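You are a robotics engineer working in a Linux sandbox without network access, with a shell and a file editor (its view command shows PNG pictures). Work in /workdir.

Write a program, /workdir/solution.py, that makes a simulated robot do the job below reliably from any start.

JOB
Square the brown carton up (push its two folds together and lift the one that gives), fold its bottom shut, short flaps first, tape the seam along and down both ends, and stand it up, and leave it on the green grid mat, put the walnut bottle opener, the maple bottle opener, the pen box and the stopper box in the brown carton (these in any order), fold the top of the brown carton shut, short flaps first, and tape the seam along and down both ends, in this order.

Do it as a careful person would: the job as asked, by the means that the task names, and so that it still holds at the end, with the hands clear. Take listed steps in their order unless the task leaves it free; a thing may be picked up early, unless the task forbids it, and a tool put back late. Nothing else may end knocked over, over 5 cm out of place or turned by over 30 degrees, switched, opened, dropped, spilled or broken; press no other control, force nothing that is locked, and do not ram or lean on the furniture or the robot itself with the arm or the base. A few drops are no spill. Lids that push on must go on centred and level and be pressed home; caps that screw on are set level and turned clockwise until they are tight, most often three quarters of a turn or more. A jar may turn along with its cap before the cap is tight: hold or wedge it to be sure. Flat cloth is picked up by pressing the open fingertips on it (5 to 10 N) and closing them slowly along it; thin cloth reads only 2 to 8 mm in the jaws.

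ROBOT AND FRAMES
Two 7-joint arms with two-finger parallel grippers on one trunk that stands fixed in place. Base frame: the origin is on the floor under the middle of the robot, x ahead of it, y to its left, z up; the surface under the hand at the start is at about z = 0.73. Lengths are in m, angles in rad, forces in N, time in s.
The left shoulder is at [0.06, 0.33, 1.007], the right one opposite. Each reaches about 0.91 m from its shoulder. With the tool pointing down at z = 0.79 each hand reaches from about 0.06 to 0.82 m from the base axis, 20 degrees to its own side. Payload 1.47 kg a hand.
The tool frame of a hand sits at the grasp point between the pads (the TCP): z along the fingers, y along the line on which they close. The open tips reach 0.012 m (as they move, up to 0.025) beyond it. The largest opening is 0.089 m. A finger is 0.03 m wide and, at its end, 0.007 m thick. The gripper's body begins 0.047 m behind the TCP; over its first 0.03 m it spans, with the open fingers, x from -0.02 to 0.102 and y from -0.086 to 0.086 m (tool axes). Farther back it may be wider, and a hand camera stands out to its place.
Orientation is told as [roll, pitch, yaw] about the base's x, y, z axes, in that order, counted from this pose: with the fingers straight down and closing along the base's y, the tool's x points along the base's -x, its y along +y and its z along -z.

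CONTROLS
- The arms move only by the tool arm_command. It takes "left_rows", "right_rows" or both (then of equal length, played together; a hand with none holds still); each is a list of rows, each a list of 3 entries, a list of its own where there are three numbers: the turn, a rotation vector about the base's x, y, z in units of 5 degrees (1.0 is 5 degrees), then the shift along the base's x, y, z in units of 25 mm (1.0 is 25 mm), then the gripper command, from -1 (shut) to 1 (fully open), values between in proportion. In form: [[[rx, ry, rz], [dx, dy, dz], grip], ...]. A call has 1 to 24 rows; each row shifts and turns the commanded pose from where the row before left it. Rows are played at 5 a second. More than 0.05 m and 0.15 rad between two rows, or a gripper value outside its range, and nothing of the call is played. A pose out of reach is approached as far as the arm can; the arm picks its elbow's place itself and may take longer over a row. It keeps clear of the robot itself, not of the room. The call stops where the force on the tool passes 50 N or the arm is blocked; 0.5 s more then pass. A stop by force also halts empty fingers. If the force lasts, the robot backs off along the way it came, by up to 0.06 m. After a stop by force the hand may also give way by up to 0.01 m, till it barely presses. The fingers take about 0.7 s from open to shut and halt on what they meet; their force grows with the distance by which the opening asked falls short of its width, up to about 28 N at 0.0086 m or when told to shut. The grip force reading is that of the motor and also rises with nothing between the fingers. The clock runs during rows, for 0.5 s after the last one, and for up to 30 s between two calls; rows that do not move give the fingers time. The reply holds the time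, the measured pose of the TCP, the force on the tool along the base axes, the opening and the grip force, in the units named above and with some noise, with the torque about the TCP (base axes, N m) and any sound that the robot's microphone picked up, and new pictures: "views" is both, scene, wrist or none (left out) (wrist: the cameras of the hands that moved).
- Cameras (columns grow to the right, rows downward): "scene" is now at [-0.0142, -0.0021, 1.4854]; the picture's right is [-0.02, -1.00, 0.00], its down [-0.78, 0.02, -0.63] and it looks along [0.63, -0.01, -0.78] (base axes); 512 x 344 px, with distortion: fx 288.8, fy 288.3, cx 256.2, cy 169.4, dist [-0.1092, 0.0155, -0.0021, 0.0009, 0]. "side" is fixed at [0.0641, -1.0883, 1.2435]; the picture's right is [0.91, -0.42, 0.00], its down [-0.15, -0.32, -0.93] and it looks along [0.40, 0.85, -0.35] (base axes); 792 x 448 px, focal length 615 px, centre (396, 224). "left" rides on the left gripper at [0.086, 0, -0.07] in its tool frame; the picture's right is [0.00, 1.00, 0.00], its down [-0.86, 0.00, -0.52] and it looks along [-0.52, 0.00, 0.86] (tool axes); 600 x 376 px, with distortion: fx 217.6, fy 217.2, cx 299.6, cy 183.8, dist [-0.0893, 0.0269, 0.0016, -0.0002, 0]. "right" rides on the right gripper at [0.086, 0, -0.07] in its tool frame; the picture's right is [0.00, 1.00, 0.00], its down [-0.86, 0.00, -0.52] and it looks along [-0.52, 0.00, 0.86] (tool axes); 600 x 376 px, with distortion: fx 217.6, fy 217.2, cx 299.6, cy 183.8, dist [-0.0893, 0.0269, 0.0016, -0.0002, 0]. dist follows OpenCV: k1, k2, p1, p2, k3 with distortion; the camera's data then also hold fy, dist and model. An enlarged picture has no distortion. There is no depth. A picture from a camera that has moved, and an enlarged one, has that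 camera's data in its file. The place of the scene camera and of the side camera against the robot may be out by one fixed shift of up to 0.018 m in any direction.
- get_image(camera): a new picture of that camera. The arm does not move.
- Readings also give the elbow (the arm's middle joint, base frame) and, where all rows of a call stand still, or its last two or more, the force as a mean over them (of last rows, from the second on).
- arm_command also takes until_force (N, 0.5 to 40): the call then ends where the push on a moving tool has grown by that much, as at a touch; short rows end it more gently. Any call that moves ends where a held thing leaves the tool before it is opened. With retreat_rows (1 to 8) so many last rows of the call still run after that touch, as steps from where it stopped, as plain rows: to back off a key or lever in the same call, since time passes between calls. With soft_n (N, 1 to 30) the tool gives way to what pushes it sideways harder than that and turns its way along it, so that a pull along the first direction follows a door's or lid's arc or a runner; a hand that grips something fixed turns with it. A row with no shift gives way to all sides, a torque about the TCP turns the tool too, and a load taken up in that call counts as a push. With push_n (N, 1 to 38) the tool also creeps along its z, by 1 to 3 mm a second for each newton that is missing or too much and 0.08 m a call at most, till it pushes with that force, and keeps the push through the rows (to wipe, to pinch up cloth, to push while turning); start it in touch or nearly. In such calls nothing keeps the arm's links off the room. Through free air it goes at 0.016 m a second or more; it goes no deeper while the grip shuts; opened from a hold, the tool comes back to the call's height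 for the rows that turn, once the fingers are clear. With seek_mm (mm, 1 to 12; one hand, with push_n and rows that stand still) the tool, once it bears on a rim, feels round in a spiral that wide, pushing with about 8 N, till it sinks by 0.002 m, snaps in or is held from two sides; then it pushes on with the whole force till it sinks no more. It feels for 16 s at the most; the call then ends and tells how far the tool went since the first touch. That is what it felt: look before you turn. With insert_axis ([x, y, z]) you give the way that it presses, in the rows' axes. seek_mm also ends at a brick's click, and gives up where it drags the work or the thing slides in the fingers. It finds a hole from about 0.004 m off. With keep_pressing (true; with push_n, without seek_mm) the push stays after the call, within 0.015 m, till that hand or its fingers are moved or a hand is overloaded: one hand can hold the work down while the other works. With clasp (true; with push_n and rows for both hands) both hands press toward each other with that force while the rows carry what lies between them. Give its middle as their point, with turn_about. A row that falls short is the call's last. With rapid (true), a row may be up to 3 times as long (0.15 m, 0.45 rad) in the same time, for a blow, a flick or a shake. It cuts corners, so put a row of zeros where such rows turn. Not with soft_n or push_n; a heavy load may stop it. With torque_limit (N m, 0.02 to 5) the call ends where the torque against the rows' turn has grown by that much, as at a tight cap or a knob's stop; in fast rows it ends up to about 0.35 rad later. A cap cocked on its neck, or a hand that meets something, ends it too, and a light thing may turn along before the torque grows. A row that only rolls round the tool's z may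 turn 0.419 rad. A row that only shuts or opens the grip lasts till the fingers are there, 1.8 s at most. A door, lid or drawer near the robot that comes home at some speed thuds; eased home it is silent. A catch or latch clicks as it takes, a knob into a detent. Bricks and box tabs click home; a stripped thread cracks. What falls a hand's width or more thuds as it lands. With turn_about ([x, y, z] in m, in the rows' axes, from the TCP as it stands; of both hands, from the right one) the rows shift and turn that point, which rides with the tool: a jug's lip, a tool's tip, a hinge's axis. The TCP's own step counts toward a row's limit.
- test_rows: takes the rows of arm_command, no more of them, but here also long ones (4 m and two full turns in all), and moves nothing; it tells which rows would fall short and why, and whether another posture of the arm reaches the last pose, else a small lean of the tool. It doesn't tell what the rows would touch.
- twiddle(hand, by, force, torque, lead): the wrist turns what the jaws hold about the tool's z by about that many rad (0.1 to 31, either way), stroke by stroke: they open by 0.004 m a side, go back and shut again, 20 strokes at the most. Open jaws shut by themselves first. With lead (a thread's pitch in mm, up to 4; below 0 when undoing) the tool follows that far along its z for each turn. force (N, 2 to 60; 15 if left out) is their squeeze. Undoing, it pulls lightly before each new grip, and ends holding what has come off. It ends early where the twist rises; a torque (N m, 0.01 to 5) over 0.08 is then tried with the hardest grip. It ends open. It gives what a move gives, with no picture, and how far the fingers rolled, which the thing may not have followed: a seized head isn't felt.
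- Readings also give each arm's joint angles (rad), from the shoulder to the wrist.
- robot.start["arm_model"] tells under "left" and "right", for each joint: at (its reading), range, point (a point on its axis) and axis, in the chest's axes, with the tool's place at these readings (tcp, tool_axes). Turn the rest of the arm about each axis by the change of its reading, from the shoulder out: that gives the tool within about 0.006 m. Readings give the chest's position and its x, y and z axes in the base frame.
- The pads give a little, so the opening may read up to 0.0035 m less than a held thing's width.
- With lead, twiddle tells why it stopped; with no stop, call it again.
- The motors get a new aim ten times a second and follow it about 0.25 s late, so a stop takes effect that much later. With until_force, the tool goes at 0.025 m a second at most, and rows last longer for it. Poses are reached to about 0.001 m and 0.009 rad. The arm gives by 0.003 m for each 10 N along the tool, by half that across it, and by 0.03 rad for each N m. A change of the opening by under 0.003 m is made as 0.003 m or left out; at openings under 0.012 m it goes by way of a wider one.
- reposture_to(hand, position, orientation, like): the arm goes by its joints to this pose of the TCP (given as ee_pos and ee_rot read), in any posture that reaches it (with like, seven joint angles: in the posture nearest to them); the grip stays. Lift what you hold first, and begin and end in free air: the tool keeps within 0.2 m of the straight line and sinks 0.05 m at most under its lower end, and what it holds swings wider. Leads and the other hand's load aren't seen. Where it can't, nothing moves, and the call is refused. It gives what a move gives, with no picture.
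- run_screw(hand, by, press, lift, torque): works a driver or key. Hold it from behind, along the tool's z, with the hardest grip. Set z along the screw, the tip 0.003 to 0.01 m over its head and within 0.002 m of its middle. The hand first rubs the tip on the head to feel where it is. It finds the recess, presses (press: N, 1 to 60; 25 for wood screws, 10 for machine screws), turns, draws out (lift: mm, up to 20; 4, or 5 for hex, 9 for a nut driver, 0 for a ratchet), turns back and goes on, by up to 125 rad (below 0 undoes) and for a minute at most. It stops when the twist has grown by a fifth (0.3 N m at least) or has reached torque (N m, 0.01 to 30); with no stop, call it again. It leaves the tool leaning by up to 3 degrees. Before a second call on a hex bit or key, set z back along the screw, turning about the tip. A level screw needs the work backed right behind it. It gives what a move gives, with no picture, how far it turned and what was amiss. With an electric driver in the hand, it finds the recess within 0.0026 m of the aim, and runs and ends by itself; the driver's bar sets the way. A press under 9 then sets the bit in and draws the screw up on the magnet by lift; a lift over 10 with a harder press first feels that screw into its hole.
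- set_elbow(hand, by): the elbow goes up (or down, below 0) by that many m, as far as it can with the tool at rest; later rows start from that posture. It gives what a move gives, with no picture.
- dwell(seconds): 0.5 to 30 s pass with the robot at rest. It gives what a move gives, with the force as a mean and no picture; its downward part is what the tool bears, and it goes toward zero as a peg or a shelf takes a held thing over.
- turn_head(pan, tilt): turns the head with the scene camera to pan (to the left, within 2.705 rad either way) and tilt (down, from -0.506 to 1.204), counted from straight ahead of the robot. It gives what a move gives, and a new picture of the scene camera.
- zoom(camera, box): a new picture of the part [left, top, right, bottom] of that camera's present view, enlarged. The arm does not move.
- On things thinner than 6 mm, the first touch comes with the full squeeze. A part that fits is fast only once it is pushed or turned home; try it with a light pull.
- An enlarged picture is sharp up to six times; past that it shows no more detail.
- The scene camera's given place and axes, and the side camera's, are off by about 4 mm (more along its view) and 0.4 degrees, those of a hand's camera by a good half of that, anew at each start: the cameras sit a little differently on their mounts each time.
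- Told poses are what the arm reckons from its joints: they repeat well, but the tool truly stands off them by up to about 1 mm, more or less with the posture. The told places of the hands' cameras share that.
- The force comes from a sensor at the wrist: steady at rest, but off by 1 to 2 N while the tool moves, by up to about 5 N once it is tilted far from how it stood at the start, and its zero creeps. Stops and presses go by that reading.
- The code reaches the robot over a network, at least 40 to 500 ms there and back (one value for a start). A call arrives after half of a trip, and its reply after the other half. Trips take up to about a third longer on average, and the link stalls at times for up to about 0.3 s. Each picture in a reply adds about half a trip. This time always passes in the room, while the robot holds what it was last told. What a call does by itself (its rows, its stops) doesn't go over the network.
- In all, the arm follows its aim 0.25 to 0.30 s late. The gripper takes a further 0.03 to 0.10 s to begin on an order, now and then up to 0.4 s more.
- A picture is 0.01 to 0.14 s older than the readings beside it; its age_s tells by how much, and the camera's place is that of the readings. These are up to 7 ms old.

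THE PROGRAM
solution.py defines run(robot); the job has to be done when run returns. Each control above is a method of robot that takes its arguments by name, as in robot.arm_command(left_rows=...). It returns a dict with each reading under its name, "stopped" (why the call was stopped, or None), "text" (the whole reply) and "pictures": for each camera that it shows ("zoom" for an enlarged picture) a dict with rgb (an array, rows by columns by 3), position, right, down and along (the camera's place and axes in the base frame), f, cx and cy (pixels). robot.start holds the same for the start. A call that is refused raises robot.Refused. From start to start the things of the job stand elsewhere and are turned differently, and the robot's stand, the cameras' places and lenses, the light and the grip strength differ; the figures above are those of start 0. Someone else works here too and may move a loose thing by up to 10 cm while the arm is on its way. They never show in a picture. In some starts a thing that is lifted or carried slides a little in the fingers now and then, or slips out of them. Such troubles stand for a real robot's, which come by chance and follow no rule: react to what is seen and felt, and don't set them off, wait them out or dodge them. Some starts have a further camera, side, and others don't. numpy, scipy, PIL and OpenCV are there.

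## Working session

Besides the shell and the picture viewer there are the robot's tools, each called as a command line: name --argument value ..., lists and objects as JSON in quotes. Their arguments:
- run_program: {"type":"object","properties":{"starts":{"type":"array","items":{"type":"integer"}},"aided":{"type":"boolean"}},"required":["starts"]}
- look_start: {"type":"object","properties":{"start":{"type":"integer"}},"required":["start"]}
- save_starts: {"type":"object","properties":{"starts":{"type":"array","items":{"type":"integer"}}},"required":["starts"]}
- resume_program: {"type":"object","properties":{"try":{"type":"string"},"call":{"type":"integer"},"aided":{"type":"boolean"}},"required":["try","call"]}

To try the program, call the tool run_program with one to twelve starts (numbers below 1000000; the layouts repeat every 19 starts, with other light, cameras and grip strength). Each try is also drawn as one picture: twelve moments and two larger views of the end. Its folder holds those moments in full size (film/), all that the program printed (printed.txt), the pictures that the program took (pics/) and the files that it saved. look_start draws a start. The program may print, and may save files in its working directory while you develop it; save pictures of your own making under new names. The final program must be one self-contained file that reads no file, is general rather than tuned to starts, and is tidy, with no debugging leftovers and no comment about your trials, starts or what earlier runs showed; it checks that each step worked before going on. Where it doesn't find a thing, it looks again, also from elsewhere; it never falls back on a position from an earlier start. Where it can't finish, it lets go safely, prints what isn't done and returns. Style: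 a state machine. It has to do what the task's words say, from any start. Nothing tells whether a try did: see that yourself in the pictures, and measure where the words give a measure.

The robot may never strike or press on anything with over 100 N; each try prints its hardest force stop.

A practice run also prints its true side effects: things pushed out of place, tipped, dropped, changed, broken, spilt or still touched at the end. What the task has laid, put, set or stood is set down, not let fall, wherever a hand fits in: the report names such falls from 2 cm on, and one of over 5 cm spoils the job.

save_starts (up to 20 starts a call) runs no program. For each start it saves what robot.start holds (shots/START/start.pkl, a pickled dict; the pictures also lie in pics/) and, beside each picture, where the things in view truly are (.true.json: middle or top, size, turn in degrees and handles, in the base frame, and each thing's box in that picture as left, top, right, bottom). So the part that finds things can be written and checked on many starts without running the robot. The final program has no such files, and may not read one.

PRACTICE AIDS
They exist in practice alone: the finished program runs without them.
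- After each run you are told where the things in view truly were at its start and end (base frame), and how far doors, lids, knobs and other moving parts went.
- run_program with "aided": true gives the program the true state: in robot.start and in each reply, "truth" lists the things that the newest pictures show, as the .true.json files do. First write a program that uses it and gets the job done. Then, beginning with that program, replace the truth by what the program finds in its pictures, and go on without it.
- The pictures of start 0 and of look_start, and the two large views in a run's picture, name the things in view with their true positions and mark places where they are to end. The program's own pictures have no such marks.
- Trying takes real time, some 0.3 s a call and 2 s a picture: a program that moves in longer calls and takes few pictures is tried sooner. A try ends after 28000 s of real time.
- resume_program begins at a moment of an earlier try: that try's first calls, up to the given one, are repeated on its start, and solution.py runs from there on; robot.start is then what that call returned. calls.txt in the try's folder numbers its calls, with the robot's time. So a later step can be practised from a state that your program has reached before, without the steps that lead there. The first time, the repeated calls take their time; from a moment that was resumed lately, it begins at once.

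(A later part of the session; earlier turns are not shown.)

run_program --starts '[304,305,306,307,308,309,310,311,312,313,314,315]'

```text
start 304: the program ran to its end; ended at 882 s after 390 calls; force stops 0; side effects: none; picture: runs/102_start304/film.png
truly, at the start (base frame, m): brown carton middle [0.532, -0.108, 0.732], turned -69.0 degrees; green grid mat top [0.588, -0.16, 0.73], turned -90.0 degrees; walnut bottle opener middle [0.511, 0.105, 0.741], turned 102.0 degrees; brown carton inside top [0.493, -0.123, 0.808], turned -69.0 degrees; maple bottle opener middle [0.489, 0.262, 0.741], turned -11.0 degrees; pen box middle [0.639, 0.276, 0.743], turned 44.0 degrees; stopper box middle [0.688, 0.111, 0.749], turned 45.0 degrees; brown carton back bottom flap middle [0.506, -0.279, 0.741], turned to 0.0 degrees (shut 90.0, open 0.0); brown carton back wall middle [0.586, -0.247, 0.741], turned to 178.0 degrees (shut 90.0, open 0.0); brown carton right bottom flap middle [0.522, -0.31, 0.734], turned to -0.0 degrees (shut 90.0, open 0.0); brown carton right wall middle [0.599, -0.28, 0.734], turned to 2.0 degrees (shut 90.0, open 0.0); brown carton back top flap middle [0.667, -0.216, 0.741], turned to 0.0 degrees (shut 90.0, open 0.0); brown carton right top flap middle [0.676, -0.25, 0.734], turned to -0.0 degrees (shut 90.0, open 0.0); brown carton front bottom flap middle [0.452, -0.139, 0.732], turned to 0.0 degrees (shut 90.0, open 0.0); brown carton left bottom flap middle [0.443, -0.105, 0.738], turned to 0.0 degrees (shut 90.0, open 0.0); brown carton left wall middle [0.52, -0.075, 0.738], turned to 2.0 degrees (shut 90.0, open 0.0)
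truly, at the end (base frame, m): brown carton middle [0.616, -0.131, 0.78], turned -77.0 degrees; green grid mat top [0.588, -0.16, 0.73], turned -90.0 degrees; walnut bottle opener middle [0.54, -0.192, 0.77], turned 18.0 degrees; brown carton inside top [0.541, -0.149, 0.738], turned -77.0 degrees; maple bottle opener middle [0.54, -0.193, 0.748], turned -157.0 degrees; pen box middle [0.533, -0.178, 0.794], turned 20.0 degrees; stopper box middle [0.563, -0.093, 0.756], turned -70.0 degrees
truly, parts that move: brown carton back bottom flap turns from 90 (shut) to 0 (open) degrees: 0 at the start, -14 to 90.3 on the way, 90 at the end; brown carton back wall turns from 90 (shut) to 0 (open) degrees: 178 at the start, 45.5 to 178 on the way, 90.2 at the end; brown carton right bottom flap turns from 90 (shut) to 0 (open) degrees: -0 at the start, -0.6 to 91.8 on the way, 89.7 at the end; brown carton right wall turns from 90 (shut) to 0 (open) degrees: 2 at the start, 2 to 134.5 on the way, 89.8 at the end; brown carton back top flap turns from 90 (shut) to 0 (open) degrees: 0 at the start, -2.2 to 90.3 on the way, 90.2 at the end; brown carton right top flap turns from 90 (shut) to 0 (open) degrees: -0 at the start, -0 to 91.4 on the way, 89.9 at the end; brown carton front bottom flap turns from 90 (shut) to 0 (open) degrees: 0 at the start, 0 to 90.3 on the way, 90 at the end; brown carton left bottom flap turns from 90 (shut) to 0 (open) degrees: 0 at the start, -0.3 to 91.4 on the way, 89.7 at the end
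pick: a hand met something on its way
The job is done.

start 305: the program ran to its end; ended at 852 s after 363 calls; force stops 0; side effects: none; picture: runs/102_start305/film.png
truly, at the start (base frame, m): brown carton middle [0.494, -0.11, 0.732], turned -74.0 degrees; green grid mat top [0.538, -0.21, 0.73], turned -90.0 degrees; walnut bottle opener middle [0.477, 0.09, 0.741], turned -67.0 degrees; brown carton inside top [0.453, -0.121, 0.808], turned -74.0 degrees; maple bottle opener middle [0.51, 0.238, 0.741], turned 153.0 degrees; pen box middle [0.648, 0.09, 0.743], turned 175.0 degrees; stopper box middle [0.744, 0.119, 0.749], turned -105.0 degrees; brown carton back bottom flap middle [0.452, -0.278, 0.741], turned to 0.0 degrees (shut 90.0, open 0.0); brown carton right bottom flap middle [0.465, -0.31, 0.734], turned to -0.0 degrees (shut 90.0, open 0.0); brown carton back wall middle [0.535, -0.254, 0.741], turned to 178.0 degrees (shut 90.0, open 0.0); brown carton right wall middle [0.544, -0.288, 0.734], turned to 2.0 degrees (shut 90.0, open 0.0); brown carton back top flap middle [0.618, -0.231, 0.741], turned to 0.0 degrees (shut 90.0, open 0.0); brown carton front bottom flap middle [0.411, -0.134, 0.732], turned to 0.0 degrees (shut 90.0, open 0.0); brown carton right top flap middle [0.624, -0.266, 0.734], turned to -0.0 degrees (shut 90.0, open 0.0); brown carton left bottom flap middle [0.405, -0.099, 0.738], turned to 0.0 degrees (shut 90.0, open 0.0); brown carton left wall middle [0.484, -0.076, 0.738], turned to 2.0 degrees (shut 90.0, open 0.0)
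truly, at the end (base frame, m): brown carton middle [0.619, -0.133, 0.78], turned -77.0 degrees; green grid mat top [0.538, -0.21, 0.73], turned -90.0 degrees; walnut bottle opener middle [0.541, -0.194, 0.77], turned -161.0 degrees; brown carton inside top [0.544, -0.15, 0.738], turned -77.0 degrees; maple bottle opener middle [0.541, -0.194, 0.748], turned 20.0 degrees; pen box middle [0.535, -0.179, 0.794], turned -160.0 degrees; stopper box middle [0.559, -0.096, 0.756], turned 110.0 degrees; catcher bottom middle [0.588, 0.627, 0.762], turned -90.0 degrees
truly, parts that move: brown carton back bottom flap turns from 90 (shut) to 0 (open) degrees: 0 at the start, -13.9 to 90.3 on the way, 90 at the end; brown carton right bottom flap turns from 90 (shut) to 0 (open) degrees: -0 at the start, -0.4 to 91.3 on the way, 89.7 at the end; brown carton back wall turns from 90 (shut) to 0 (open) degrees: 178 at the start, 46 to 178 on the way, 90.2 at the end; brown carton right wall turns from 90 (shut) to 0 (open) degrees: 2 at the start, 2 to 134 on the way, 89.8 at the end; brown carton back top flap turns from 90 (shut) to 0 (open) degrees: 0 at the start, -1.6 to 90.3 on the way, 90.2 at the end; brown carton front bottom flap turns from 90 (shut) to 0 (open) degrees: 0 at the start, 0 to 90.3 on the way, 90 at the end; brown carton right top flap turns from 90 (shut) to 0 (open) degrees: -0 at the start, -0 to 91.4 on the way, 89.9 at the end; brown carton left bottom flap turns from 90 (shut) to 0 (open) degrees: 0 at the start, -0.4 to 91.6 on the way, 89.7 at the end
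The job is done.

start 306: the program ran to its end; ended at 1006 s after 402 calls; force stops 0; side effects: none; picture: runs/102_start306/film.png
truly, at the start (base frame, m): brown carton middle [0.638, -0.185, 0.732], turned -90.0 degrees; green grid mat top [0.638, -0.26, 0.73], turned -90.0 degrees; walnut bottle opener middle [0.573, 0.005, 0.741], turned -90.0 degrees; brown carton inside top [0.596, -0.185, 0.808], turned -90.0 degrees; maple bottle opener middle [0.601, 0.136, 0.741], turned 178.0 degrees; pen box middle [0.745, 0.128, 0.743], turned 96.0 degrees; stopper box middle [0.705, -0.003, 0.749], turned 33.0 degrees; brown carton front bottom flap middle [0.552, -0.185, 0.732], turned to 0.0 degrees (shut 90.0, open 0.0); brown carton left bottom flap middle [0.556, -0.15, 0.738], turned to 0.0 degrees (shut 90.0, open 0.0); brown carton back bottom flap middle [0.552, -0.335, 0.741], turned to 0.0 degrees (shut 90.0, open 0.0); brown carton right bottom flap middle [0.556, -0.37, 0.734], turned to -0.0 degrees (shut 90.0, open 0.0); brown carton left wall middle [0.638, -0.15, 0.738], turned to 2.0 degrees (shut 90.0, open 0.0); brown carton back wall middle [0.638, -0.335, 0.741], turned to 178.0 degrees (shut 90.0, open 0.0)
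truly, at the end (base frame, m): brown carton middle [0.661, -0.172, 0.78], turned -77.0 degrees; green grid mat top [0.638, -0.26, 0.73], turned -90.0 degrees; walnut bottle opener middle [0.588, -0.235, 0.77], turned -159.0 degrees; brown carton inside top [0.587, -0.19, 0.738], turned -77.0 degrees; maple bottle opener middle [0.586, -0.237, 0.748], turned -158.0 degrees; pen box middle [0.58, -0.221, 0.794], turned 20.0 degrees; stopper box middle [0.61, -0.136, 0.756], turned -70.0 degrees
truly, parts that move: brown carton front bottom flap turns from 90 (shut) to 0 (open) degrees: 0 at the start, 0 to 90.3 on the way, 90 at the end; brown carton left bottom flap turns from 90 (shut) to 0 (open) degrees: 0 at the start, -0.3 to 90 on the way, 89.7 at the end; brown carton back bottom flap turns from 90 (shut) to 0 (open) degrees: 0 at the start, -13.4 to 90.3 on the way, 90 at the end; brown carton right bottom flap turns from 90 (shut) to 0 (open) degrees: -0 at the start, -0.4 to 90.4 on the way, 89.7 at the end; brown carton left wall turns from 90 (shut) to 0 (open) degrees: 2 at the start, 2 to 135 on the way, 87.5 at the end; brown carton back wall turns from 90 (shut) to 0 (open) degrees: 178 at the start, 45 to 178 on the way, 92.5 at the end; brown carton back top flap turns from 90 (shut) to 0 (open) degrees: 0 at the start, -1.8 to 90.3 on the way, 90.3 at the end; brown carton front top flap turns from 90 (shut) to 0 (open) degrees: 0 at the start, -1.3 to 90.3 on the way, 90.3 at the end
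pick: the left hand did not get hold of the stopper box
The job is done.

start 307: the program ran to its end; ended at 827 s after 298 calls; force stops 0; side effects: tape gun on the floor; picture: runs/102_start307/film.png
truly, at the start (base frame, m): brown carton middle [0.53, -0.025, 0.732], turned -68.0 degrees; green grid mat top [0.538, -0.11, 0.73], turned -90.0 degrees; walnut bottle opener middle [0.499, 0.157, 0.741], turned -81.0 degrees; brown carton inside top [0.491, -0.041, 0.808], turned -68.0 degrees; maple bottle opener middle [0.472, 0.258, 0.741], turned -93.0 degrees; pen box middle [0.603, 0.205, 0.743], turned -180.0 degrees; stopper box middle [0.685, 0.183, 0.749], turned -121.0 degrees; brown carton front bottom flap middle [0.45, -0.057, 0.732], turned to 0.0 degrees (shut 90.0, open 0.0); brown carton back bottom flap middle [0.506, -0.196, 0.741], turned to 0.0 degrees (shut 90.0, open 0.0); brown carton left bottom flap middle [0.441, -0.023, 0.738], turned to 0.0 degrees (shut 90.0, open 0.0); brown carton back wall middle [0.586, -0.164, 0.741], turned to 178.0 degrees (shut 90.0, open 0.0); brown carton left wall middle [0.517, 0.007, 0.738], turned to 2.0 degrees (shut 90.0, open 0.0); brown carton right bottom flap middle [0.522, -0.228, 0.734], turned to -0.0 degrees (shut 90.0, open 0.0); brown carton right wall middle [0.599, -0.197, 0.734], turned to 2.0 degrees (shut 90.0, open 0.0); brown carton front top flap middle [0.61, 0.007, 0.732], turned to 0.0 degrees (shut 90.0, open 0.0); brown carton left top flap middle [0.594, 0.038, 0.738], turned to 0.0 degrees (shut 90.0, open 0.0)
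truly, at the end (base frame, m): brown carton middle [0.477, -0.171, 0.854], turned -74.0 degrees; green grid mat top [0.538, -0.11, 0.73], turned -90.0 degrees; walnut bottle opener middle [0.499, 0.157, 0.741], turned -81.0 degrees; brown carton inside top [0.551, -0.151, 0.896], turned -74.0 degrees; maple bottle opener middle [0.472, 0.258, 0.741], turned -93.0 degrees; pen box middle [0.603, 0.205, 0.743], turned -180.0 degrees; stopper box middle [0.685, 0.183, 0.749], turned -121.0 degrees
truly, parts that move: brown carton front bottom flap turns from 90 (shut) to 0 (open) degrees: 0 at the start, 0 to 90.3 on the way, 88.4 at the end; brown carton back bottom flap turns from 90 (shut) to 0 (open) degrees: 0 at the start, -14.3 to 90.3 on the way, 87.7 at the end; brown carton left bottom flap turns from 90 (shut) to 0 (open) degrees: 0 at the start, 0 to 90.8 on the way, 89.6 at the end; brown carton back wall turns from 90 (shut) to 0 (open) degrees: 178 at the start, 46.3 to 178 on the way, 90.5 at the end; brown carton left wall turns from 90 (shut) to 0 (open) degrees: 2 at the start, 2 to 133.7 on the way, 89.5 at the end; brown carton right bottom flap turns from 90 (shut) to 0 (open) degrees: -0 at the start, -1.3 to 92.5 on the way, 89.6 at the end; brown carton right wall turns from 90 (shut) to 0 (open) degrees: 2 at the start, 2 to 133.7 on the way, 89.5 at the end; brown carton front top flap turns from 90 (shut) to 0 (open) degrees: 0 at the start, -0.5 to 1.1 on the way, 0.3 at the end
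first_end: the tape gun slipped out of the right hand
review_gun: the tape gun was not found
review_gun: the tape gun was not found
review_gun: the tape gun was not found
take_gun: the tape gun was not found
review_gun: the tape gun was not found
review_gun: the tape gun was not found
review_gun: the tape gun was not found
take_gun: the tape gun was not found
review_gun: the tape gun was not found
review_gun: the tape gun was not found
take_gun: the tape gun was not found
take_gun: the tape gun was not found
review_gun: the tape gun was not found
review_gun: the tape gun was not found
take_gun: the tape gun was not found
take_gun: the tape gun was not found
Not done: fold and tape its bottom; stand it up on the mat; put the maple bottle opener in; put the stopper box in; put the walnut bottle opener in; put the pen box in; fold and tape its top; leave the tape gun in its place

start 308: the program ran to its end; ended at 943 s after 370 calls; force stops 0; side effects: none; picture: runs/102_start308/film.png
truly, at the start (base frame, m): brown carton middle [0.538, 0.015, 0.732], turned -90.0 degrees; green grid mat top [0.538, -0.06, 0.73], turned -90.0 degrees; walnut bottle opener middle [0.473, 0.205, 0.741], turned -90.0 degrees; brown carton inside top [0.496, 0.015, 0.808], turned -90.0 degrees; maple bottle opener middle [0.433, 0.366, 0.741], turned -88.0 degrees; pen box middle [0.603, 0.255, 0.743], turned -180.0 degrees; stopper box middle [0.693, 0.27, 0.749], turned -122.0 degrees; brown carton back bottom flap middle [0.452, -0.135, 0.741], turned to 0.0 degrees (shut 90.0, open 0.0); brown carton front bottom flap middle [0.452, 0.015, 0.732], turned to 0.0 degrees (shut 90.0, open 0.0); brown carton back wall middle [0.538, -0.135, 0.741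], turned to 178.0 degrees (shut 90.0, open 0.0); brown carton left bottom flap middle [0.456, 0.05, 0.738], turned to 0.0 degrees (shut 90.0, open 0.0); brown carton right bottom flap middle [0.456, -0.17, 0.734], turned to -0.0 degrees (shut 90.0, open 0.0); brown carton left wall middle [0.538, 0.05, 0.738], turned to 2.0 degrees (shut 90.0, open 0.0); brown carton back top flap middle [0.624, -0.135, 0.741], turned to 0.0 degrees (shut 90.0, open 0.0); brown carton front top flap middle [0.624, 0.015, 0.732], turned to 0.0 degrees (shut 90.0, open 0.0); brown carton left top flap middle [0.62, 0.05, 0.738], turned to 0.0 degrees (shut 90.0, open 0.0)
truly, at the end (base frame, m): brown carton middle [0.624, -0.081, 0.78], turned -77.0 degrees; green grid mat top [0.538, -0.06, 0.73], turned -90.0 degrees; walnut bottle opener middle [0.547, -0.139, 0.77], turned -159.0 degrees; brown carton inside top [0.549, -0.098, 0.738], turned -77.0 degrees; maple bottle opener middle [0.548, -0.14, 0.748], turned -156.0 degrees; pen box middle [0.542, -0.125, 0.794], turned -160.0 degrees; stopper box middle [0.57, -0.039, 0.756], turned 110.0 degrees
truly, parts that move: brown carton back bottom flap turns from 90 (shut) to 0 (open) degrees: 0 at the start, -14.5 to 90.3 on the way, 90 at the end; brown carton front bottom flap turns from 90 (shut) to 0 (open) degrees: 0 at the start, 0 to 90.3 on the way, 90 at the end; brown carton back wall turns from 90 (shut) to 0 (open) degrees: 178 at the start, 45 to 178 on the way, 90.3 at the end; brown carton left bottom flap turns from 90 (shut) to 0 (open) degrees: 0 at the start, -0.4 to 91.5 on the way, 89.7 at the end; brown carton right bottom flap turns from 90 (shut) to 0 (open) degrees: -0 at the start, -0.8 to 91.9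 on the way, 89.7 at the end; brown carton left wall turns from 90 (shut) to 0 (open) degrees: 2 at the start, 2 to 135 on the way, 89.7 at the end; brown carton back top flap turns from 90 (shut) to 0 (open) degrees: 0 at the start, -1.7 to 90.3 on the way, 90.2 at the end; brown carton front top flap turns from 90 (shut) to 0 (open) degrees: 0 at the start, -1.5 to 90.3 on the way, 90.2 at the end
The job is done.

start 309: the program ran to its end; ended at 961 s after 386 calls; force stops 0; side effects: none; picture: runs/102_start309/film.png
truly, at the start (base frame, m): brown carton middle [0.538, -0.135, 0.732], turned -90.0 degrees; green grid mat top [0.538, -0.21, 0.73], turned -90.0 degrees; walnut bottle opener middle [0.45, 0.056, 0.741], turned 98.0 degrees; brown carton inside top [0.496, -0.135, 0.808], turned -90.0 degrees; maple bottle opener middle [0.453, 0.193, 0.741], turned -171.0 degrees; pen box middle [0.637, 0.089, 0.743], turned -74.0 degrees; stopper box middle [0.71, 0.175, 0.749], turned 7.0 degrees; brown carton back bottom flap middle [0.452, -0.285, 0.741], turned to 0.0 degrees (shut 90.0, open 0.0); brown carton front bottom flap middle [0.452, -0.135, 0.732], turned to 0.0 degrees (shut 90.0, open 0.0); brown carton left bottom flap middle [0.456, -0.1, 0.738], turned to 0.0 degrees (shut 90.0, open 0.0); brown carton right bottom flap middle [0.456, -0.32, 0.734], turned to -0.0 degrees (shut 90.0, open 0.0); brown carton back wall middle [0.538, -0.285, 0.741], turned to 178.0 degrees (shut 90.0, open 0.0); brown carton left wall middle [0.538, -0.1, 0.738], turned to 2.0 degrees (shut 90.0, open 0.0); brown carton right wall middle [0.538, -0.32, 0.734], turned to 2.0 degrees (shut 90.0, open 0.0); brown carton back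 top flap middle [0.624, -0.285, 0.741], turned to 0.0 degrees (shut 90.0, open 0.0); brown carton left top flap middle [0.62, -0.1, 0.738], turned to 0.0 degrees (shut 90.0, open 0.0)
truly, at the end (base frame, m): brown carton middle [0.608, -0.134, 0.78], turned -76.0 degrees; green grid mat top [0.538, -0.21, 0.73], turned -90.0 degrees; walnut bottle opener middle [0.533, -0.196, 0.77], turned 17.0 degrees; brown carton inside top [0.533, -0.153, 0.738], turned -76.0 degrees; maple bottle opener middle [0.533, -0.195, 0.748], turned -158.0 degrees; pen box middle [0.525, -0.181, 0.794], turned -159.0 degrees; stopper box middle [0.556, -0.094, 0.756], turned -69.0 degrees; red tape gun middle [0.567, -0.522, 0.759], turned 6.0 degrees; catcher bottom middle [0.588, 0.627, 0.762], turned -90.0 degrees
truly, parts that move: brown carton back bottom flap turns from 90 (shut) to 0 (open) degrees: 0 at the start, -12.8 to 90.3 on the way, 90 at the end; brown carton front bottom flap turns from 90 (shut) to 0 (open) degrees: 0 at the start, 0 to 90.3 on the way, 90 at the end; brown carton left bottom flap turns from 90 (shut) to 0 (open) degrees: 0 at the start, -0.5 to 90.6 on the way, 89.7 at the end; brown carton right bottom flap turns from 90 (shut) to 0 (open) degrees: -0 at the start, -0.5 to 91 on the way, 89.7 at the end; brown carton back wall turns from 90 (shut) to 0 (open) degrees: 178 at the start, 45.8 to 178 on the way, 90.2 at the end; brown carton left wall turns from 90 (shut) to 0 (open) degrees: 2 at the start, 2 to 134.2 on the way, 89.8 at the end; brown carton right wall turns from 90 (shut) to 0 (open) degrees: 2 at the start, 2 to 134.2 on the way, 89.8 at the end; brown carton back top flap turns from 90 (shut) to 0 (open) degrees: 0 at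 the start, -2.6 to 90.3 on the way, 90.2 at the end
pick: a hand met something on its way
The job is done.

start 310: the program ran to its end; ended at 991 s after 380 calls; force stops 0; side effects: none; picture: runs/102_start310/film.png
truly, at the start (base frame, m): brown carton middle [0.548, -0.13, 0.732], turned -67.0 degrees; green grid mat top [0.538, -0.21, 0.73], turned -90.0 degrees; walnut bottle opener middle [0.474, 0.089, 0.741], turned -154.0 degrees; brown carton inside top [0.509, -0.147, 0.808], turned -67.0 degrees; maple bottle opener middle [0.463, 0.24, 0.741], turned 170.0 degrees; pen box middle [0.575, 0.112, 0.743], turned -167.0 degrees; stopper box middle [0.829, 0.031, 0.749], turned -12.0 degrees; brown carton back wall middle [0.606, -0.268, 0.741], turned to 178.0 degrees (shut 90.0, open 0.0); brown carton back bottom flap middle [0.526, -0.302, 0.741], turned to 0.0 degrees (shut 90.0, open 0.0); brown carton front bottom flap middle [0.468, -0.164, 0.732], turned to 0.0 degrees (shut 90.0, open 0.0); brown carton left wall middle [0.534, -0.098, 0.738], turned to 2.0 degrees (shut 90.0, open 0.0); brown carton left bottom flap middle [0.458, -0.13, 0.738], turned to 0.0 degrees (shut 90.0, open 0.0); brown carton back top flap middle [0.686, -0.235, 0.741], turned to 0.0 degrees (shut 90.0, open 0.0); brown carton front top flap middle [0.628, -0.097, 0.732], turned to 0.0 degrees (shut 90.0, open 0.0); brown carton left top flap middle [0.61, -0.066, 0.738], turned to 0.0 degrees (shut 90.0, open 0.0); red tape gun middle [0.538, -0.48, 0.759], turned -4.0 degrees
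truly, at the end (base frame, m): brown carton middle [0.624, -0.132, 0.78], turned -78.0 degrees; walnut bottle opener middle [0.547, -0.186, 0.77], turned -160.0 degrees; brown carton inside top [0.549, -0.148, 0.738], turned -78.0 degrees; maple bottle opener middle [0.548, -0.19, 0.748], turned -161.0 degrees; pen box middle [0.542, -0.174, 0.794], turned -161.0 degrees; stopper box middle [0.572, -0.09, 0.756], turned -71.0 degrees; red tape gun middle [0.549, -0.48, 0.759], turned -4.0 degrees; catcher bottom middle [0.588, 0.627, 0.762], turned -90.0 degrees; notched catcher side middle [0.588, 0.675, 0.766], turned -90.0 degrees
truly, parts that move: brown carton back wall turns from 90 (shut) to 0 (open) degrees: 178 at the start, 45 to 178 on the way, 90.3 at the end; brown carton back bottom flap turns from 90 (shut) to 0 (open) degrees: 0 at the start, -13.7 to 90.3 on the way, 90 at the end; brown carton front bottom flap turns from 90 (shut) to 0 (open) degrees: 0 at the start, 0 to 90.3 on the way, 90 at the end; brown carton left wall turns from 90 (shut) to 0 (open) degrees: 2 at the start, 2 to 135 on the way, 89.7 at the end; brown carton left bottom flap turns from 90 (shut) to 0 (open) degrees: 0 at the start, -0.5 to 91.5 on the way, 89.7 at the end; brown carton back top flap turns from 90 (shut) to 0 (open) degrees: 0 at the start, -1.4 to 90.3 on the way, 90.1 at the end; brown carton front top flap turns from 90 (shut) to 0 (open) degrees: 0 at the start, -1.5 to 90.3 on the way, 90.1 at the end; brown carton left top flap turns from 90 (shut) to 0 (open) degrees: 0 at the start, -1.4 to 91.8 on the way, 89.8 at the end
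The job is done.

start 311: the program ran to its end; ended at 963 s after 432 calls; force stops 0; side effects: none; picture: runs/102_start311/film.png
truly, at the start (base frame, m): brown carton middle [0.656, -0.108, 0.732], turned -74.0 degrees; green grid mat top [0.638, -0.11, 0.73], turned -90.0 degrees; walnut bottle opener middle [0.553, 0.14, 0.741], turned -100.0 degrees; brown carton inside top [0.616, -0.119, 0.808], turned -74.0 degrees; maple bottle opener middle [0.493, 0.262, 0.741], turned -4.0 degrees; pen box middle [0.696, 0.325, 0.743], turned -122.0 degrees; stopper box middle [0.732, 0.174, 0.749], turned -133.0 degrees; brown carton left bottom flap middle [0.567, -0.097, 0.738], turned to 0.0 degrees (shut 90.0, open 0.0); brown carton front bottom flap middle [0.573, -0.132, 0.732], turned to 0.0 degrees (shut 90.0, open 0.0); brown carton left wall middle [0.646, -0.074, 0.738], turned to 2.0 degrees (shut 90.0, open 0.0); brown carton back bottom flap middle [0.615, -0.276, 0.741], turned to 0.0 degrees (shut 90.0, open 0.0); brown carton right bottom flap middle [0.629, -0.308, 0.734], turned to -0.0 degrees (shut 90.0, open 0.0); brown carton back wall middle [0.698, -0.251, 0.741], turned to 178.0 degrees (shut 90.0, open 0.0); brown carton left top flap middle [0.726, -0.051, 0.738], turned to 0.0 degrees (shut 90.0, open 0.0); brown carton front top flap middle [0.739, -0.083, 0.732], turned to 0.0 degrees (shut 90.0, open 0.0)
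truly, at the end (base frame, m): brown carton middle [0.666, -0.128, 0.78], turned -77.0 degrees; green grid mat top [0.638, -0.11, 0.73], turned -90.0 degrees; walnut bottle opener middle [0.59, -0.189, 0.77], turned -162.0 degrees; brown carton inside top [0.591, -0.145, 0.738], turned -77.0 degrees; maple bottle opener middle [0.59, -0.191, 0.748], turned 21.0 degrees; pen box middle [0.583, -0.176, 0.794], turned -160.0 degrees; stopper box middle [0.613, -0.09, 0.756], turned -70.0 degrees
truly, parts that move: brown carton left bottom flap turns from 90 (shut) to 0 (open) degrees: 0 at the start, -0.2 to 90.5 on the way, 89.7 at the end; brown carton front bottom flap turns from 90 (shut) to 0 (open) degrees: 0 at the start, 0 to 90.3 on the way, 90 at the end; brown carton left wall turns from 90 (shut) to 0 (open) degrees: 2 at the start, 2 to 135 on the way, 89.8 at the end; brown carton back bottom flap turns from 90 (shut) to 0 (open) degrees: 0 at the start, -14.1 to 90.3 on the way, 90 at the end; brown carton right bottom flap turns from 90 (shut) to 0 (open) degrees: -0 at the start, -0.6 to 90.7 on the way, 89.7 at the end; brown carton back wall turns from 90 (shut) to 0 (open) degrees: 178 at the start, 45 to 178 on the way, 90.2 at the end; brown carton left top flap turns from 90 (shut) to 0 (open) degrees: 0 at the start, -1.4 to 90.7 on the way, 89.9 at the end; brown carton front top flap turns from 90 (shut) to 0 (open) degrees: 0 at the start, -1.6 to 90.3 on the way, 90.2 at the end
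first_end: the tape gun is not in the fingers as it should be
put_gun: the tape gun slipped out of the right hand
The job is done.

start 312: the program ran to its end; ended at 859 s after 384 calls; force stops 0; side effects: none; picture: runs/102_start312/film.png
truly, at the start (base frame, m): brown carton middle [0.506, -0.077, 0.732], turned -78.0 degrees; green grid mat top [0.588, -0.16, 0.73], turned -90.0 degrees; walnut bottle opener middle [0.638, 0.102, 0.741], turned -171.0 degrees; brown carton inside top [0.465, -0.086, 0.808], turned -78.0 degrees; maple bottle opener middle [0.474, 0.156, 0.741], turned -179.0 degrees; pen box middle [0.723, 0.275, 0.743], turned -102.0 degrees; stopper box middle [0.577, 0.287, 0.749], turned -58.0 degrees; brown carton back bottom flap middle [0.454, -0.242, 0.741], turned to 0.0 degrees (shut 90.0, open 0.0); brown carton front bottom flap middle [0.422, -0.096, 0.732], turned to 0.0 degrees (shut 90.0, open 0.0); brown carton back wall middle [0.538, -0.223, 0.741], turned to 178.0 degrees (shut 90.0, open 0.0); brown carton left bottom flap middle [0.418, -0.061, 0.738], turned to 0.0 degrees (shut 90.0, open 0.0); brown carton right bottom flap middle [0.465, -0.276, 0.734], turned to -0.0 degrees (shut 90.0, open 0.0); brown carton left wall middle [0.498, -0.043, 0.738], turned to 2.0 degrees (shut 90.0, open 0.0); brown carton right wall middle [0.546, -0.258, 0.734], turned to 2.0 degrees (shut 90.0, open 0.0); brown carton back top flap middle [0.623, -0.205, 0.741], turned to 0.0 degrees (shut 90.0, open 0.0); brown carton left top flap middle [0.579, -0.025, 0.738], turned to 0.0 degrees (shut 90.0, open 0.0)
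truly, at the end (base frame, m): brown carton middle [0.615, -0.129, 0.78], turned -76.0 degrees; green grid mat top [0.588, -0.16, 0.73], turned -90.0 degrees; walnut bottle opener middle [0.541, -0.191, 0.77], turned -159.0 degrees; brown carton inside top [0.54, -0.148, 0.738], turned -76.0 degrees; maple bottle opener middle [0.541, -0.194, 0.748], turned -160.0 degrees; pen box middle [0.533, -0.177, 0.794], turned -159.0 degrees; stopper box middle [0.559, -0.091, 0.756], turned -67.0 degrees
truly, parts that move: brown carton back bottom flap turns from 90 (shut) to 0 (open) degrees: 0 at the start, -13.5 to 90.3 on the way, 90 at the end; brown carton front bottom flap turns from 90 (shut) to 0 (open) degrees: 0 at the start, 0 to 90.3 on the way, 90 at the end; brown carton back wall turns from 90 (shut) to 0 (open) degrees: 178 at the start, 45 to 178 on the way, 90.2 at the end; brown carton left bottom flap turns from 90 (shut) to 0 (open) degrees: 0 at the start, -0.2 to 91.1 on the way, 89.7 at the end; brown carton right bottom flap turns from 90 (shut) to 0 (open) degrees: -0 at the start, -0.5 to 91.4 on the way, 89.7 at the end; brown carton left wall turns from 90 (shut) to 0 (open) degrees: 2 at the start, 2 to 135 on the way, 89.8 at the end; brown carton right wall turns from 90 (shut) to 0 (open) degrees: 2 at the start, 2 to 135 on the way, 89.8 at the end; brown carton back top flap turns from 90 (shut) to 0 (open) degrees: 0 at the start, -2.2 to 90.3 on the way, 90.2 at the end
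stow: the maple bottle opener slipped out of the left hand
The job is done.

start 313: the program ran to its end; ended at 871 s after 380 calls; force stops 0; side effects: none; picture: runs/102_start313/film.png
truly, at the start (base frame, m): brown carton middle [0.545, -0.201, 0.732], turned -94.0 degrees; green grid mat top [0.538, -0.26, 0.73], turned -90.0 degrees; walnut bottle opener middle [0.472, 0.018, 0.741], turned -94.0 degrees; brown carton inside top [0.503, -0.198, 0.808], turned -94.0 degrees; maple bottle opener middle [0.509, 0.13, 0.741], turned -18.0 degrees; pen box middle [0.616, 0.041, 0.743], turned 180.0 degrees; stopper box middle [0.7, 0.08, 0.749], turned -99.0 degrees; brown carton back bottom flap middle [0.448, -0.344, 0.741], turned to 0.0 degrees (shut 90.0, open 0.0); brown carton left bottom flap middle [0.466, -0.16, 0.738], turned to 0.0 degrees (shut 90.0, open 0.0); brown carton front bottom flap middle [0.459, -0.194, 0.732], turned to 0.0 degrees (shut 90.0, open 0.0); brown carton right bottom flap middle [0.449, -0.379, 0.734], turned to -0.0 degrees (shut 90.0, open 0.0); brown carton left wall middle [0.548, -0.166, 0.738], turned to 2.0 degrees (shut 90.0, open 0.0); brown carton back wall middle [0.534, -0.351, 0.741], turned to 178.0 degrees (shut 90.0, open 0.0); brown carton left top flap middle [0.63, -0.173, 0.738], turned to 0.0 degrees (shut 90.0, open 0.0); brown carton right wall middle [0.531, -0.386, 0.734], turned to 2.0 degrees (shut 90.0, open 0.0); brown carton front top flap middle [0.631, -0.208, 0.732], turned to 0.0 degrees (shut 90.0, open 0.0)
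truly, at the end (base frame, m): brown carton middle [0.617, -0.16, 0.78], turned -77.0 degrees; green grid mat top [0.538, -0.26, 0.73], turned -90.0 degrees; walnut bottle opener middle [0.54, -0.213, 0.77], turned -159.0 degrees; brown carton inside top [0.543, -0.177, 0.738], turned -77.0 degrees; maple bottle opener middle [0.541, -0.217, 0.748], turned 25.0 degrees; pen box middle [0.534, -0.198, 0.793], turned -161.0 degrees; stopper box middle [0.558, -0.12, 0.756], turned 107.0 degrees; red tape gun middle [0.558, -0.558, 0.759], turned 0.0 degrees; catcher bottom middle [0.588, 0.577, 0.762], turned -90.0 degrees; notched catcher side middle [0.588, 0.625, 0.766], turned -90.0 degrees; notched catcher side middle [0.588, 0.673, 0.766], turned -90.0 degrees
truly, parts that move: brown carton back bottom flap turns from 90 (shut) to 0 (open) degrees: 0 at the start, -12.1 to 90.3 on the way, 90 at the end; brown carton left bottom flap turns from 90 (shut) to 0 (open) degrees: 0 at the start, -0.6 to 91.6 on the way, 89.7 at the end; brown carton front bottom flap turns from 90 (shut) to 0 (open) degrees: 0 at the start, 0 to 90.3 on the way, 90 at the end; brown carton right bottom flap turns from 90 (shut) to 0 (open) degrees: -0 at the start, -0.7 to 91.5 on the way, 89.7 at the end; brown carton left wall turns from 90 (shut) to 0 (open) degrees: 2 at the start, 2 to 134 on the way, 89.8 at the end; brown carton back wall turns from 90 (shut) to 0 (open) degrees: 178 at the start, 46 to 178 on the way, 90.2 at the end; brown carton left top flap turns from 90 (shut) to 0 (open) degrees: 0 at the start, -1.4 to 91.5 on the way, 89.9 at the end; brown carton right wall turns from 90 (shut) to 0 (open) degrees: 2 at the start, 2 to 134 on the way, 89.8 at the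 end
The job is done.

start 314: the program ran to its end; ended at 850 s after 379 calls; force stops 0; side effects: none; picture: runs/102_start314/film.png
truly, at the start (base frame, m): brown carton middle [0.488, 0.015, 0.732], turned -90.0 degrees; green grid mat top [0.488, -0.06, 0.73], turned -90.0 degrees; walnut bottle opener middle [0.431, 0.193, 0.741], turned 74.0 degrees; brown carton inside top [0.446, 0.015, 0.808], turned -90.0 degrees; maple bottle opener middle [0.408, 0.33, 0.741], turned 25.0 degrees; pen box middle [0.553, 0.255, 0.743], turned -180.0 degrees; stopper box middle [0.658, 0.238, 0.749], turned -25.0 degrees; brown carton back wall middle [0.488, -0.135, 0.741], turned to 178.0 degrees (shut 90.0, open 0.0); brown carton back bottom flap middle [0.402, -0.135, 0.741], turned to 0.0 degrees (shut 90.0, open 0.0); brown carton right wall middle [0.488, -0.17, 0.734], turned to 2.0 degrees (shut 90.0, open 0.0); brown carton right bottom flap middle [0.406, -0.17, 0.734], turned to -0.0 degrees (shut 90.0, open 0.0); brown carton back top flap middle [0.574, -0.135, 0.741], turned to 0.0 degrees (shut 90.0, open 0.0); brown carton front bottom flap middle [0.402, 0.015, 0.732], turned to 0.0 degrees (shut 90.0, open 0.0); brown carton right top flap middle [0.57, -0.17, 0.734], turned to -0.0 degrees (shut 90.0, open 0.0); brown carton left wall middle [0.488, 0.05, 0.738], turned to 2.0 degrees (shut 90.0, open 0.0); brown carton left bottom flap middle [0.406, 0.05, 0.738], turned to 0.0 degrees (shut 90.0, open 0.0)
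truly, at the end (base frame, m): brown carton middle [0.597, -0.079, 0.78], turned -78.0 degrees; green grid mat top [0.488, -0.06, 0.73], turned -90.0 degrees; walnut bottle opener middle [0.519, -0.133, 0.77], turned 16.0 degrees; brown carton inside top [0.522, -0.095, 0.738], turned -78.0 degrees; maple bottle opener middle [0.519, -0.135, 0.748], turned 20.0 degrees; pen box middle [0.513, -0.117, 0.793], turned -160.0 degrees; stopper box middle [0.541, -0.039, 0.756], turned -70.0 degrees; red tape gun middle [0.512, -0.372, 0.759], turned 6.0 degrees
truly, parts that move: brown carton back wall turns from 90 (shut) to 0 (open) degrees: 178 at the start, 45.4 to 178 on the way, 90.3 at the end; brown carton back bottom flap turns from 90 (shut) to 0 (open) degrees: 0 at the start, -13.6 to 90.3 on the way, 90 at the end; brown carton right wall turns from 90 (shut) to 0 (open) degrees: 2 at the start, 2 to 134.6 on the way, 89.7 at the end; brown carton right bottom flap turns from 90 (shut) to 0 (open) degrees: -0 at the start, -0.4 to 90.1 on the way, 89.7 at the end; brown carton back top flap turns from 90 (shut) to 0 (open) degrees: 0 at the start, -2.1 to 90.3 on the way, 90.2 at the end; brown carton front bottom flap turns from 90 (shut) to 0 (open) degrees: 0 at the start, 0 to 90.3 on the way, 90 at the end; brown carton right top flap turns from 90 (shut) to 0 (open) degrees: -0 at the start, -0 to 91.5 on the way, 89.9 at the end; brown carton left wall turns from 90 (shut) to 0 (open) degrees: 2 at the start, 2 to 134.6 on the way, 89.7 at the end
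The job is done.

start 315: the program ran to its end; ended at 1072 s after 461 calls; force stops 0; side effects: none; picture: runs/102_start315/film.png
truly, at the start (base frame, m): brown carton middle [0.538, 0.015, 0.732], turned -90.0 degrees; green grid mat top [0.538, -0.06, 0.73], turned -90.0 degrees; walnut bottle opener middle [0.473, 0.205, 0.741], turned -90.0 degrees; brown carton inside top [0.496, 0.015, 0.808], turned -90.0 degrees; maple bottle opener middle [0.619, 0.257, 0.741], turned -126.0 degrees; pen box middle [0.458, 0.369, 0.743], turned -96.0 degrees; stopper box middle [0.756, 0.285, 0.749], turned -48.0 degrees; brown carton back bottom flap middle [0.452, -0.135, 0.741], turned to 0.0 degrees (shut 90.0, open 0.0); brown carton right bottom flap middle [0.456, -0.17, 0.734], turned to -0.0 degrees (shut 90.0, open 0.0); brown carton front bottom flap middle [0.452, 0.015, 0.732], turned to 0.0 degrees (shut 90.0, open 0.0); brown carton left bottom flap middle [0.456, 0.05, 0.738], turned to 0.0 degrees (shut 90.0, open 0.0); brown carton back wall middle [0.538, -0.135, 0.741], turned to 178.0 degrees (shut 90.0, open 0.0); brown carton right wall middle [0.538, -0.17, 0.734], turned to 2.0 degrees (shut 90.0, open 0.0); brown carton left wall middle [0.538, 0.05, 0.738], turned to 2.0 degrees (shut 90.0, open 0.0); brown carton back top flap middle [0.624, -0.135, 0.741], turned to 0.0 degrees (shut 90.0, open 0.0); brown carton right top flap middle [0.62, -0.17, 0.734], turned to -0.0 degrees (shut 90.0, open 0.0)
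truly, at the end (base frame, m): brown carton middle [0.621, -0.083, 0.78], turned -77.0 degrees; green grid mat top [0.538, -0.06, 0.73], turned -90.0 degrees; walnut bottle opener middle [0.545, -0.141, 0.77], turned -159.0 degrees; brown carton inside top [0.547, -0.1, 0.738], turned -77.0 degrees; maple bottle opener middle [0.545, -0.142, 0.748], turned -158.0 degrees; pen box middle [0.536, -0.128, 0.794], turned -161.0 degrees; stopper box middle [0.568, -0.041, 0.756], turned 110.0 degrees
truly, parts that move: brown carton back bottom flap turns from 90 (shut) to 0 (open) degrees: 0 at the start, -11.4 to 90.3 on the way, 90 at the end; brown carton right bottom flap turns from 90 (shut) to 0 (open) degrees: -0 at the start, -0.2 to 91.3 on the way, 89.7 at the end; brown carton front bottom flap turns from 90 (shut) to 0 (open) degrees: 0 at the start, 0 to 90.3 on the way, 90 at the end; brown carton left bottom flap turns from 90 (shut) to 0 (open) degrees: 0 at the start, -0.7 to 91.4 on the way, 89.7 at the end; brown carton back wall turns from 90 (shut) to 0 (open) degrees: 178 at the start, 46.5 to 178 on the way, 90.2 at the end; brown carton right wall turns from 90 (shut) to 0 (open) degrees: 2 at the start, 2 to 133.5 on the way, 89.8 at the end; brown carton left wall turns from 90 (shut) to 0 (open) degrees: 2 at the start, 2 to 133.5 on the way, 89.8 at the end; brown carton back top flap turns from 90 (shut) to 0 (open) degrees: 0 at the start, -2 to 90.3 on the way, 90.2 at the end
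lift_gun: the tape gun has turned in the fingers
first_end: the tape gun slipped out of the right hand
fetch_gun: the tape gun slipped out of the right hand
The job is done.
```

View /workdir/runs/102_start307/film.png

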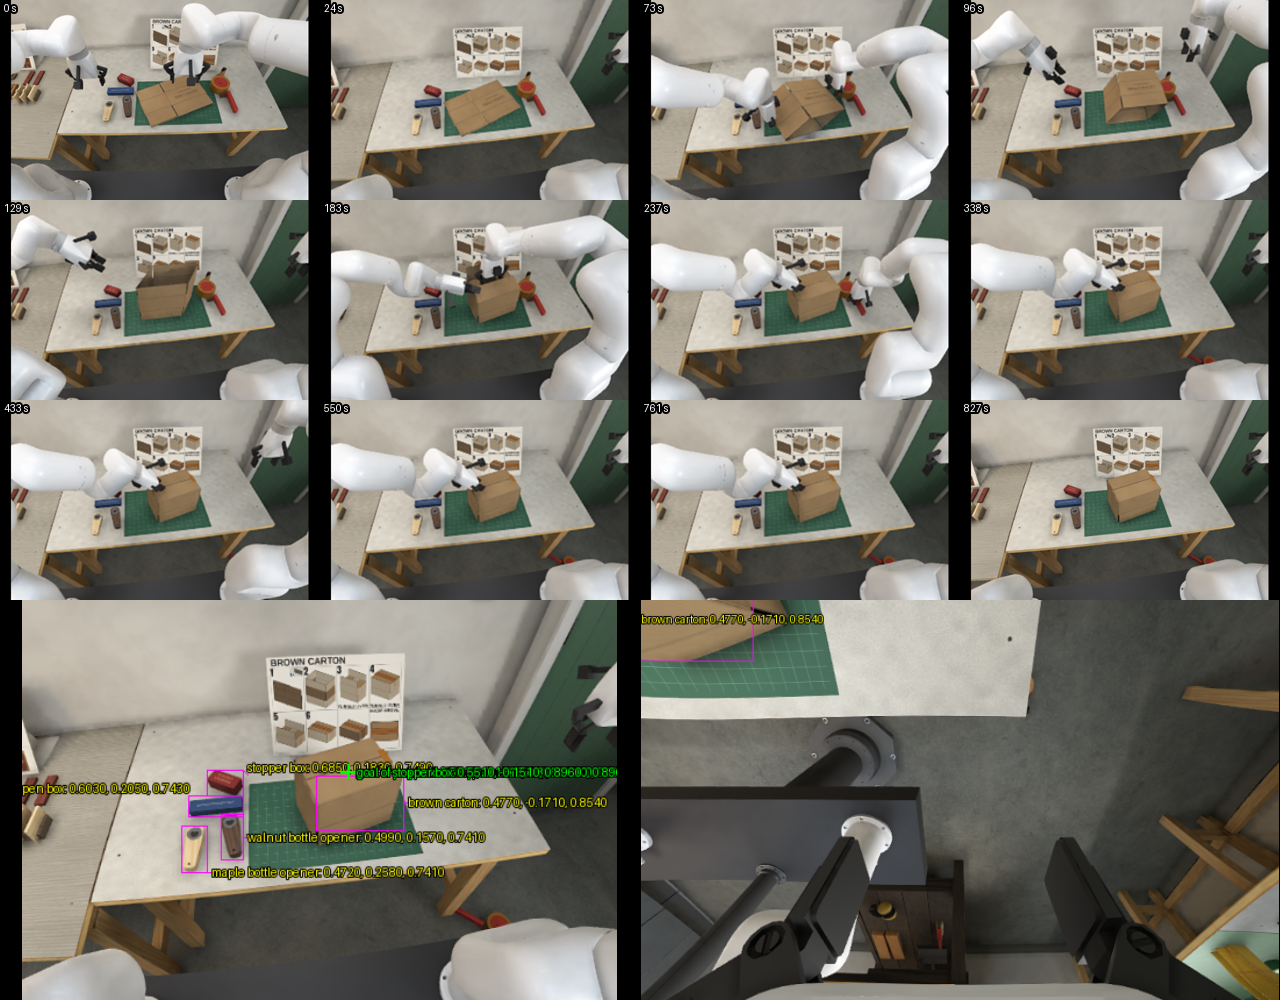

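```bash
cd /workdir; ls runs/102_start307 runs/102_start307/pics | head -80; cut -c1-220 runs/102_start307/calls.txt | sed -n 88,125p
```

```text
runs/102_start307:
calls.txt
film
film.png
pics
printed.txt
solution.py

runs/102_start307/pics:
000_left.json
000_left.png
000_right.json
000_right.png
000_scene.json
000_scene.png
000_side.json
000_side.png
002_left.json
002_left.png
003_right.json
003_right.png
006_left.json
006_left.png
008_right.json
008_right.png
012_scene.json
012_scene.png
013_zoom.json
013_zoom.png
014_zoom.json
014_zoom.png
015_zoom.json
015_zoom.png
016_zoom.json
016_zoom.png
017_zoom.json
017_zoom.png
019_zoom.json
019_zoom.png
020_zoom.json
020_zoom.png
031_zoom.json
031_zoom.png
035_left.json
035_left.png
059_zoom.json
059_zoom.png
073_zoom.json
073_zoom.png
084_zoom.json
084_zoom.png
105_zoom.json
105_zoom.png
115_right.json
115_right.png
120_right.json
120_right.png
126_right.json
126_right.png
128_right.json
128_right.png
146_zoom.json
146_zoom.png
147_zoom.json
147_zoom.png
151_right.json
151_right.png
156_zoom.json
156_zoom.png
157_zoom.json
157_zoom.png
160_right.json
160_right.png
165_zoom.json
165_zoom.png
166_zoom.json
166_zoom.png
170_right.json
170_right.png
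174_zoom.json
88 226.0 s arm_command
89 226.2 s get_image
90 231.5 s arm_command
91 234.7 s arm_command
92 236.8 s arm_command
93 237.0 s get_image
94 241.3 s arm_command
95 246.8 s arm_command
96 248.9 s arm_command
97 252.0 s reposture_to
98 252.2 s get_image
99 255.5 s arm_command
100 255.7 s get_image
101 257.8 s arm_command
102 259.1 s arm_command
103 260.4 s arm_command
104 261.7 s arm_command
105 264.0 s arm_command
106 265.4 s arm_command
107 267.9 s arm_command
108 270.4 s arm_command
109 271.8 s arm_command
110 277.7 s arm_command
111 279.1 s arm_command
112 283.2 s arm_command
113 284.9 s arm_command
114 286.9 s arm_command
115 290.1 s reposture_to
116 290.2 s zoom
117 293.9 s zoom
118 301.5 s reposture_to
119 303.4 s arm_command
120 303.6 s get_image
121 308.2 s reposture_to
122 318.9 s arm_command
123 319.8 s reposture_to
124 320.0 s zoom
125 324.1 s zoom
```

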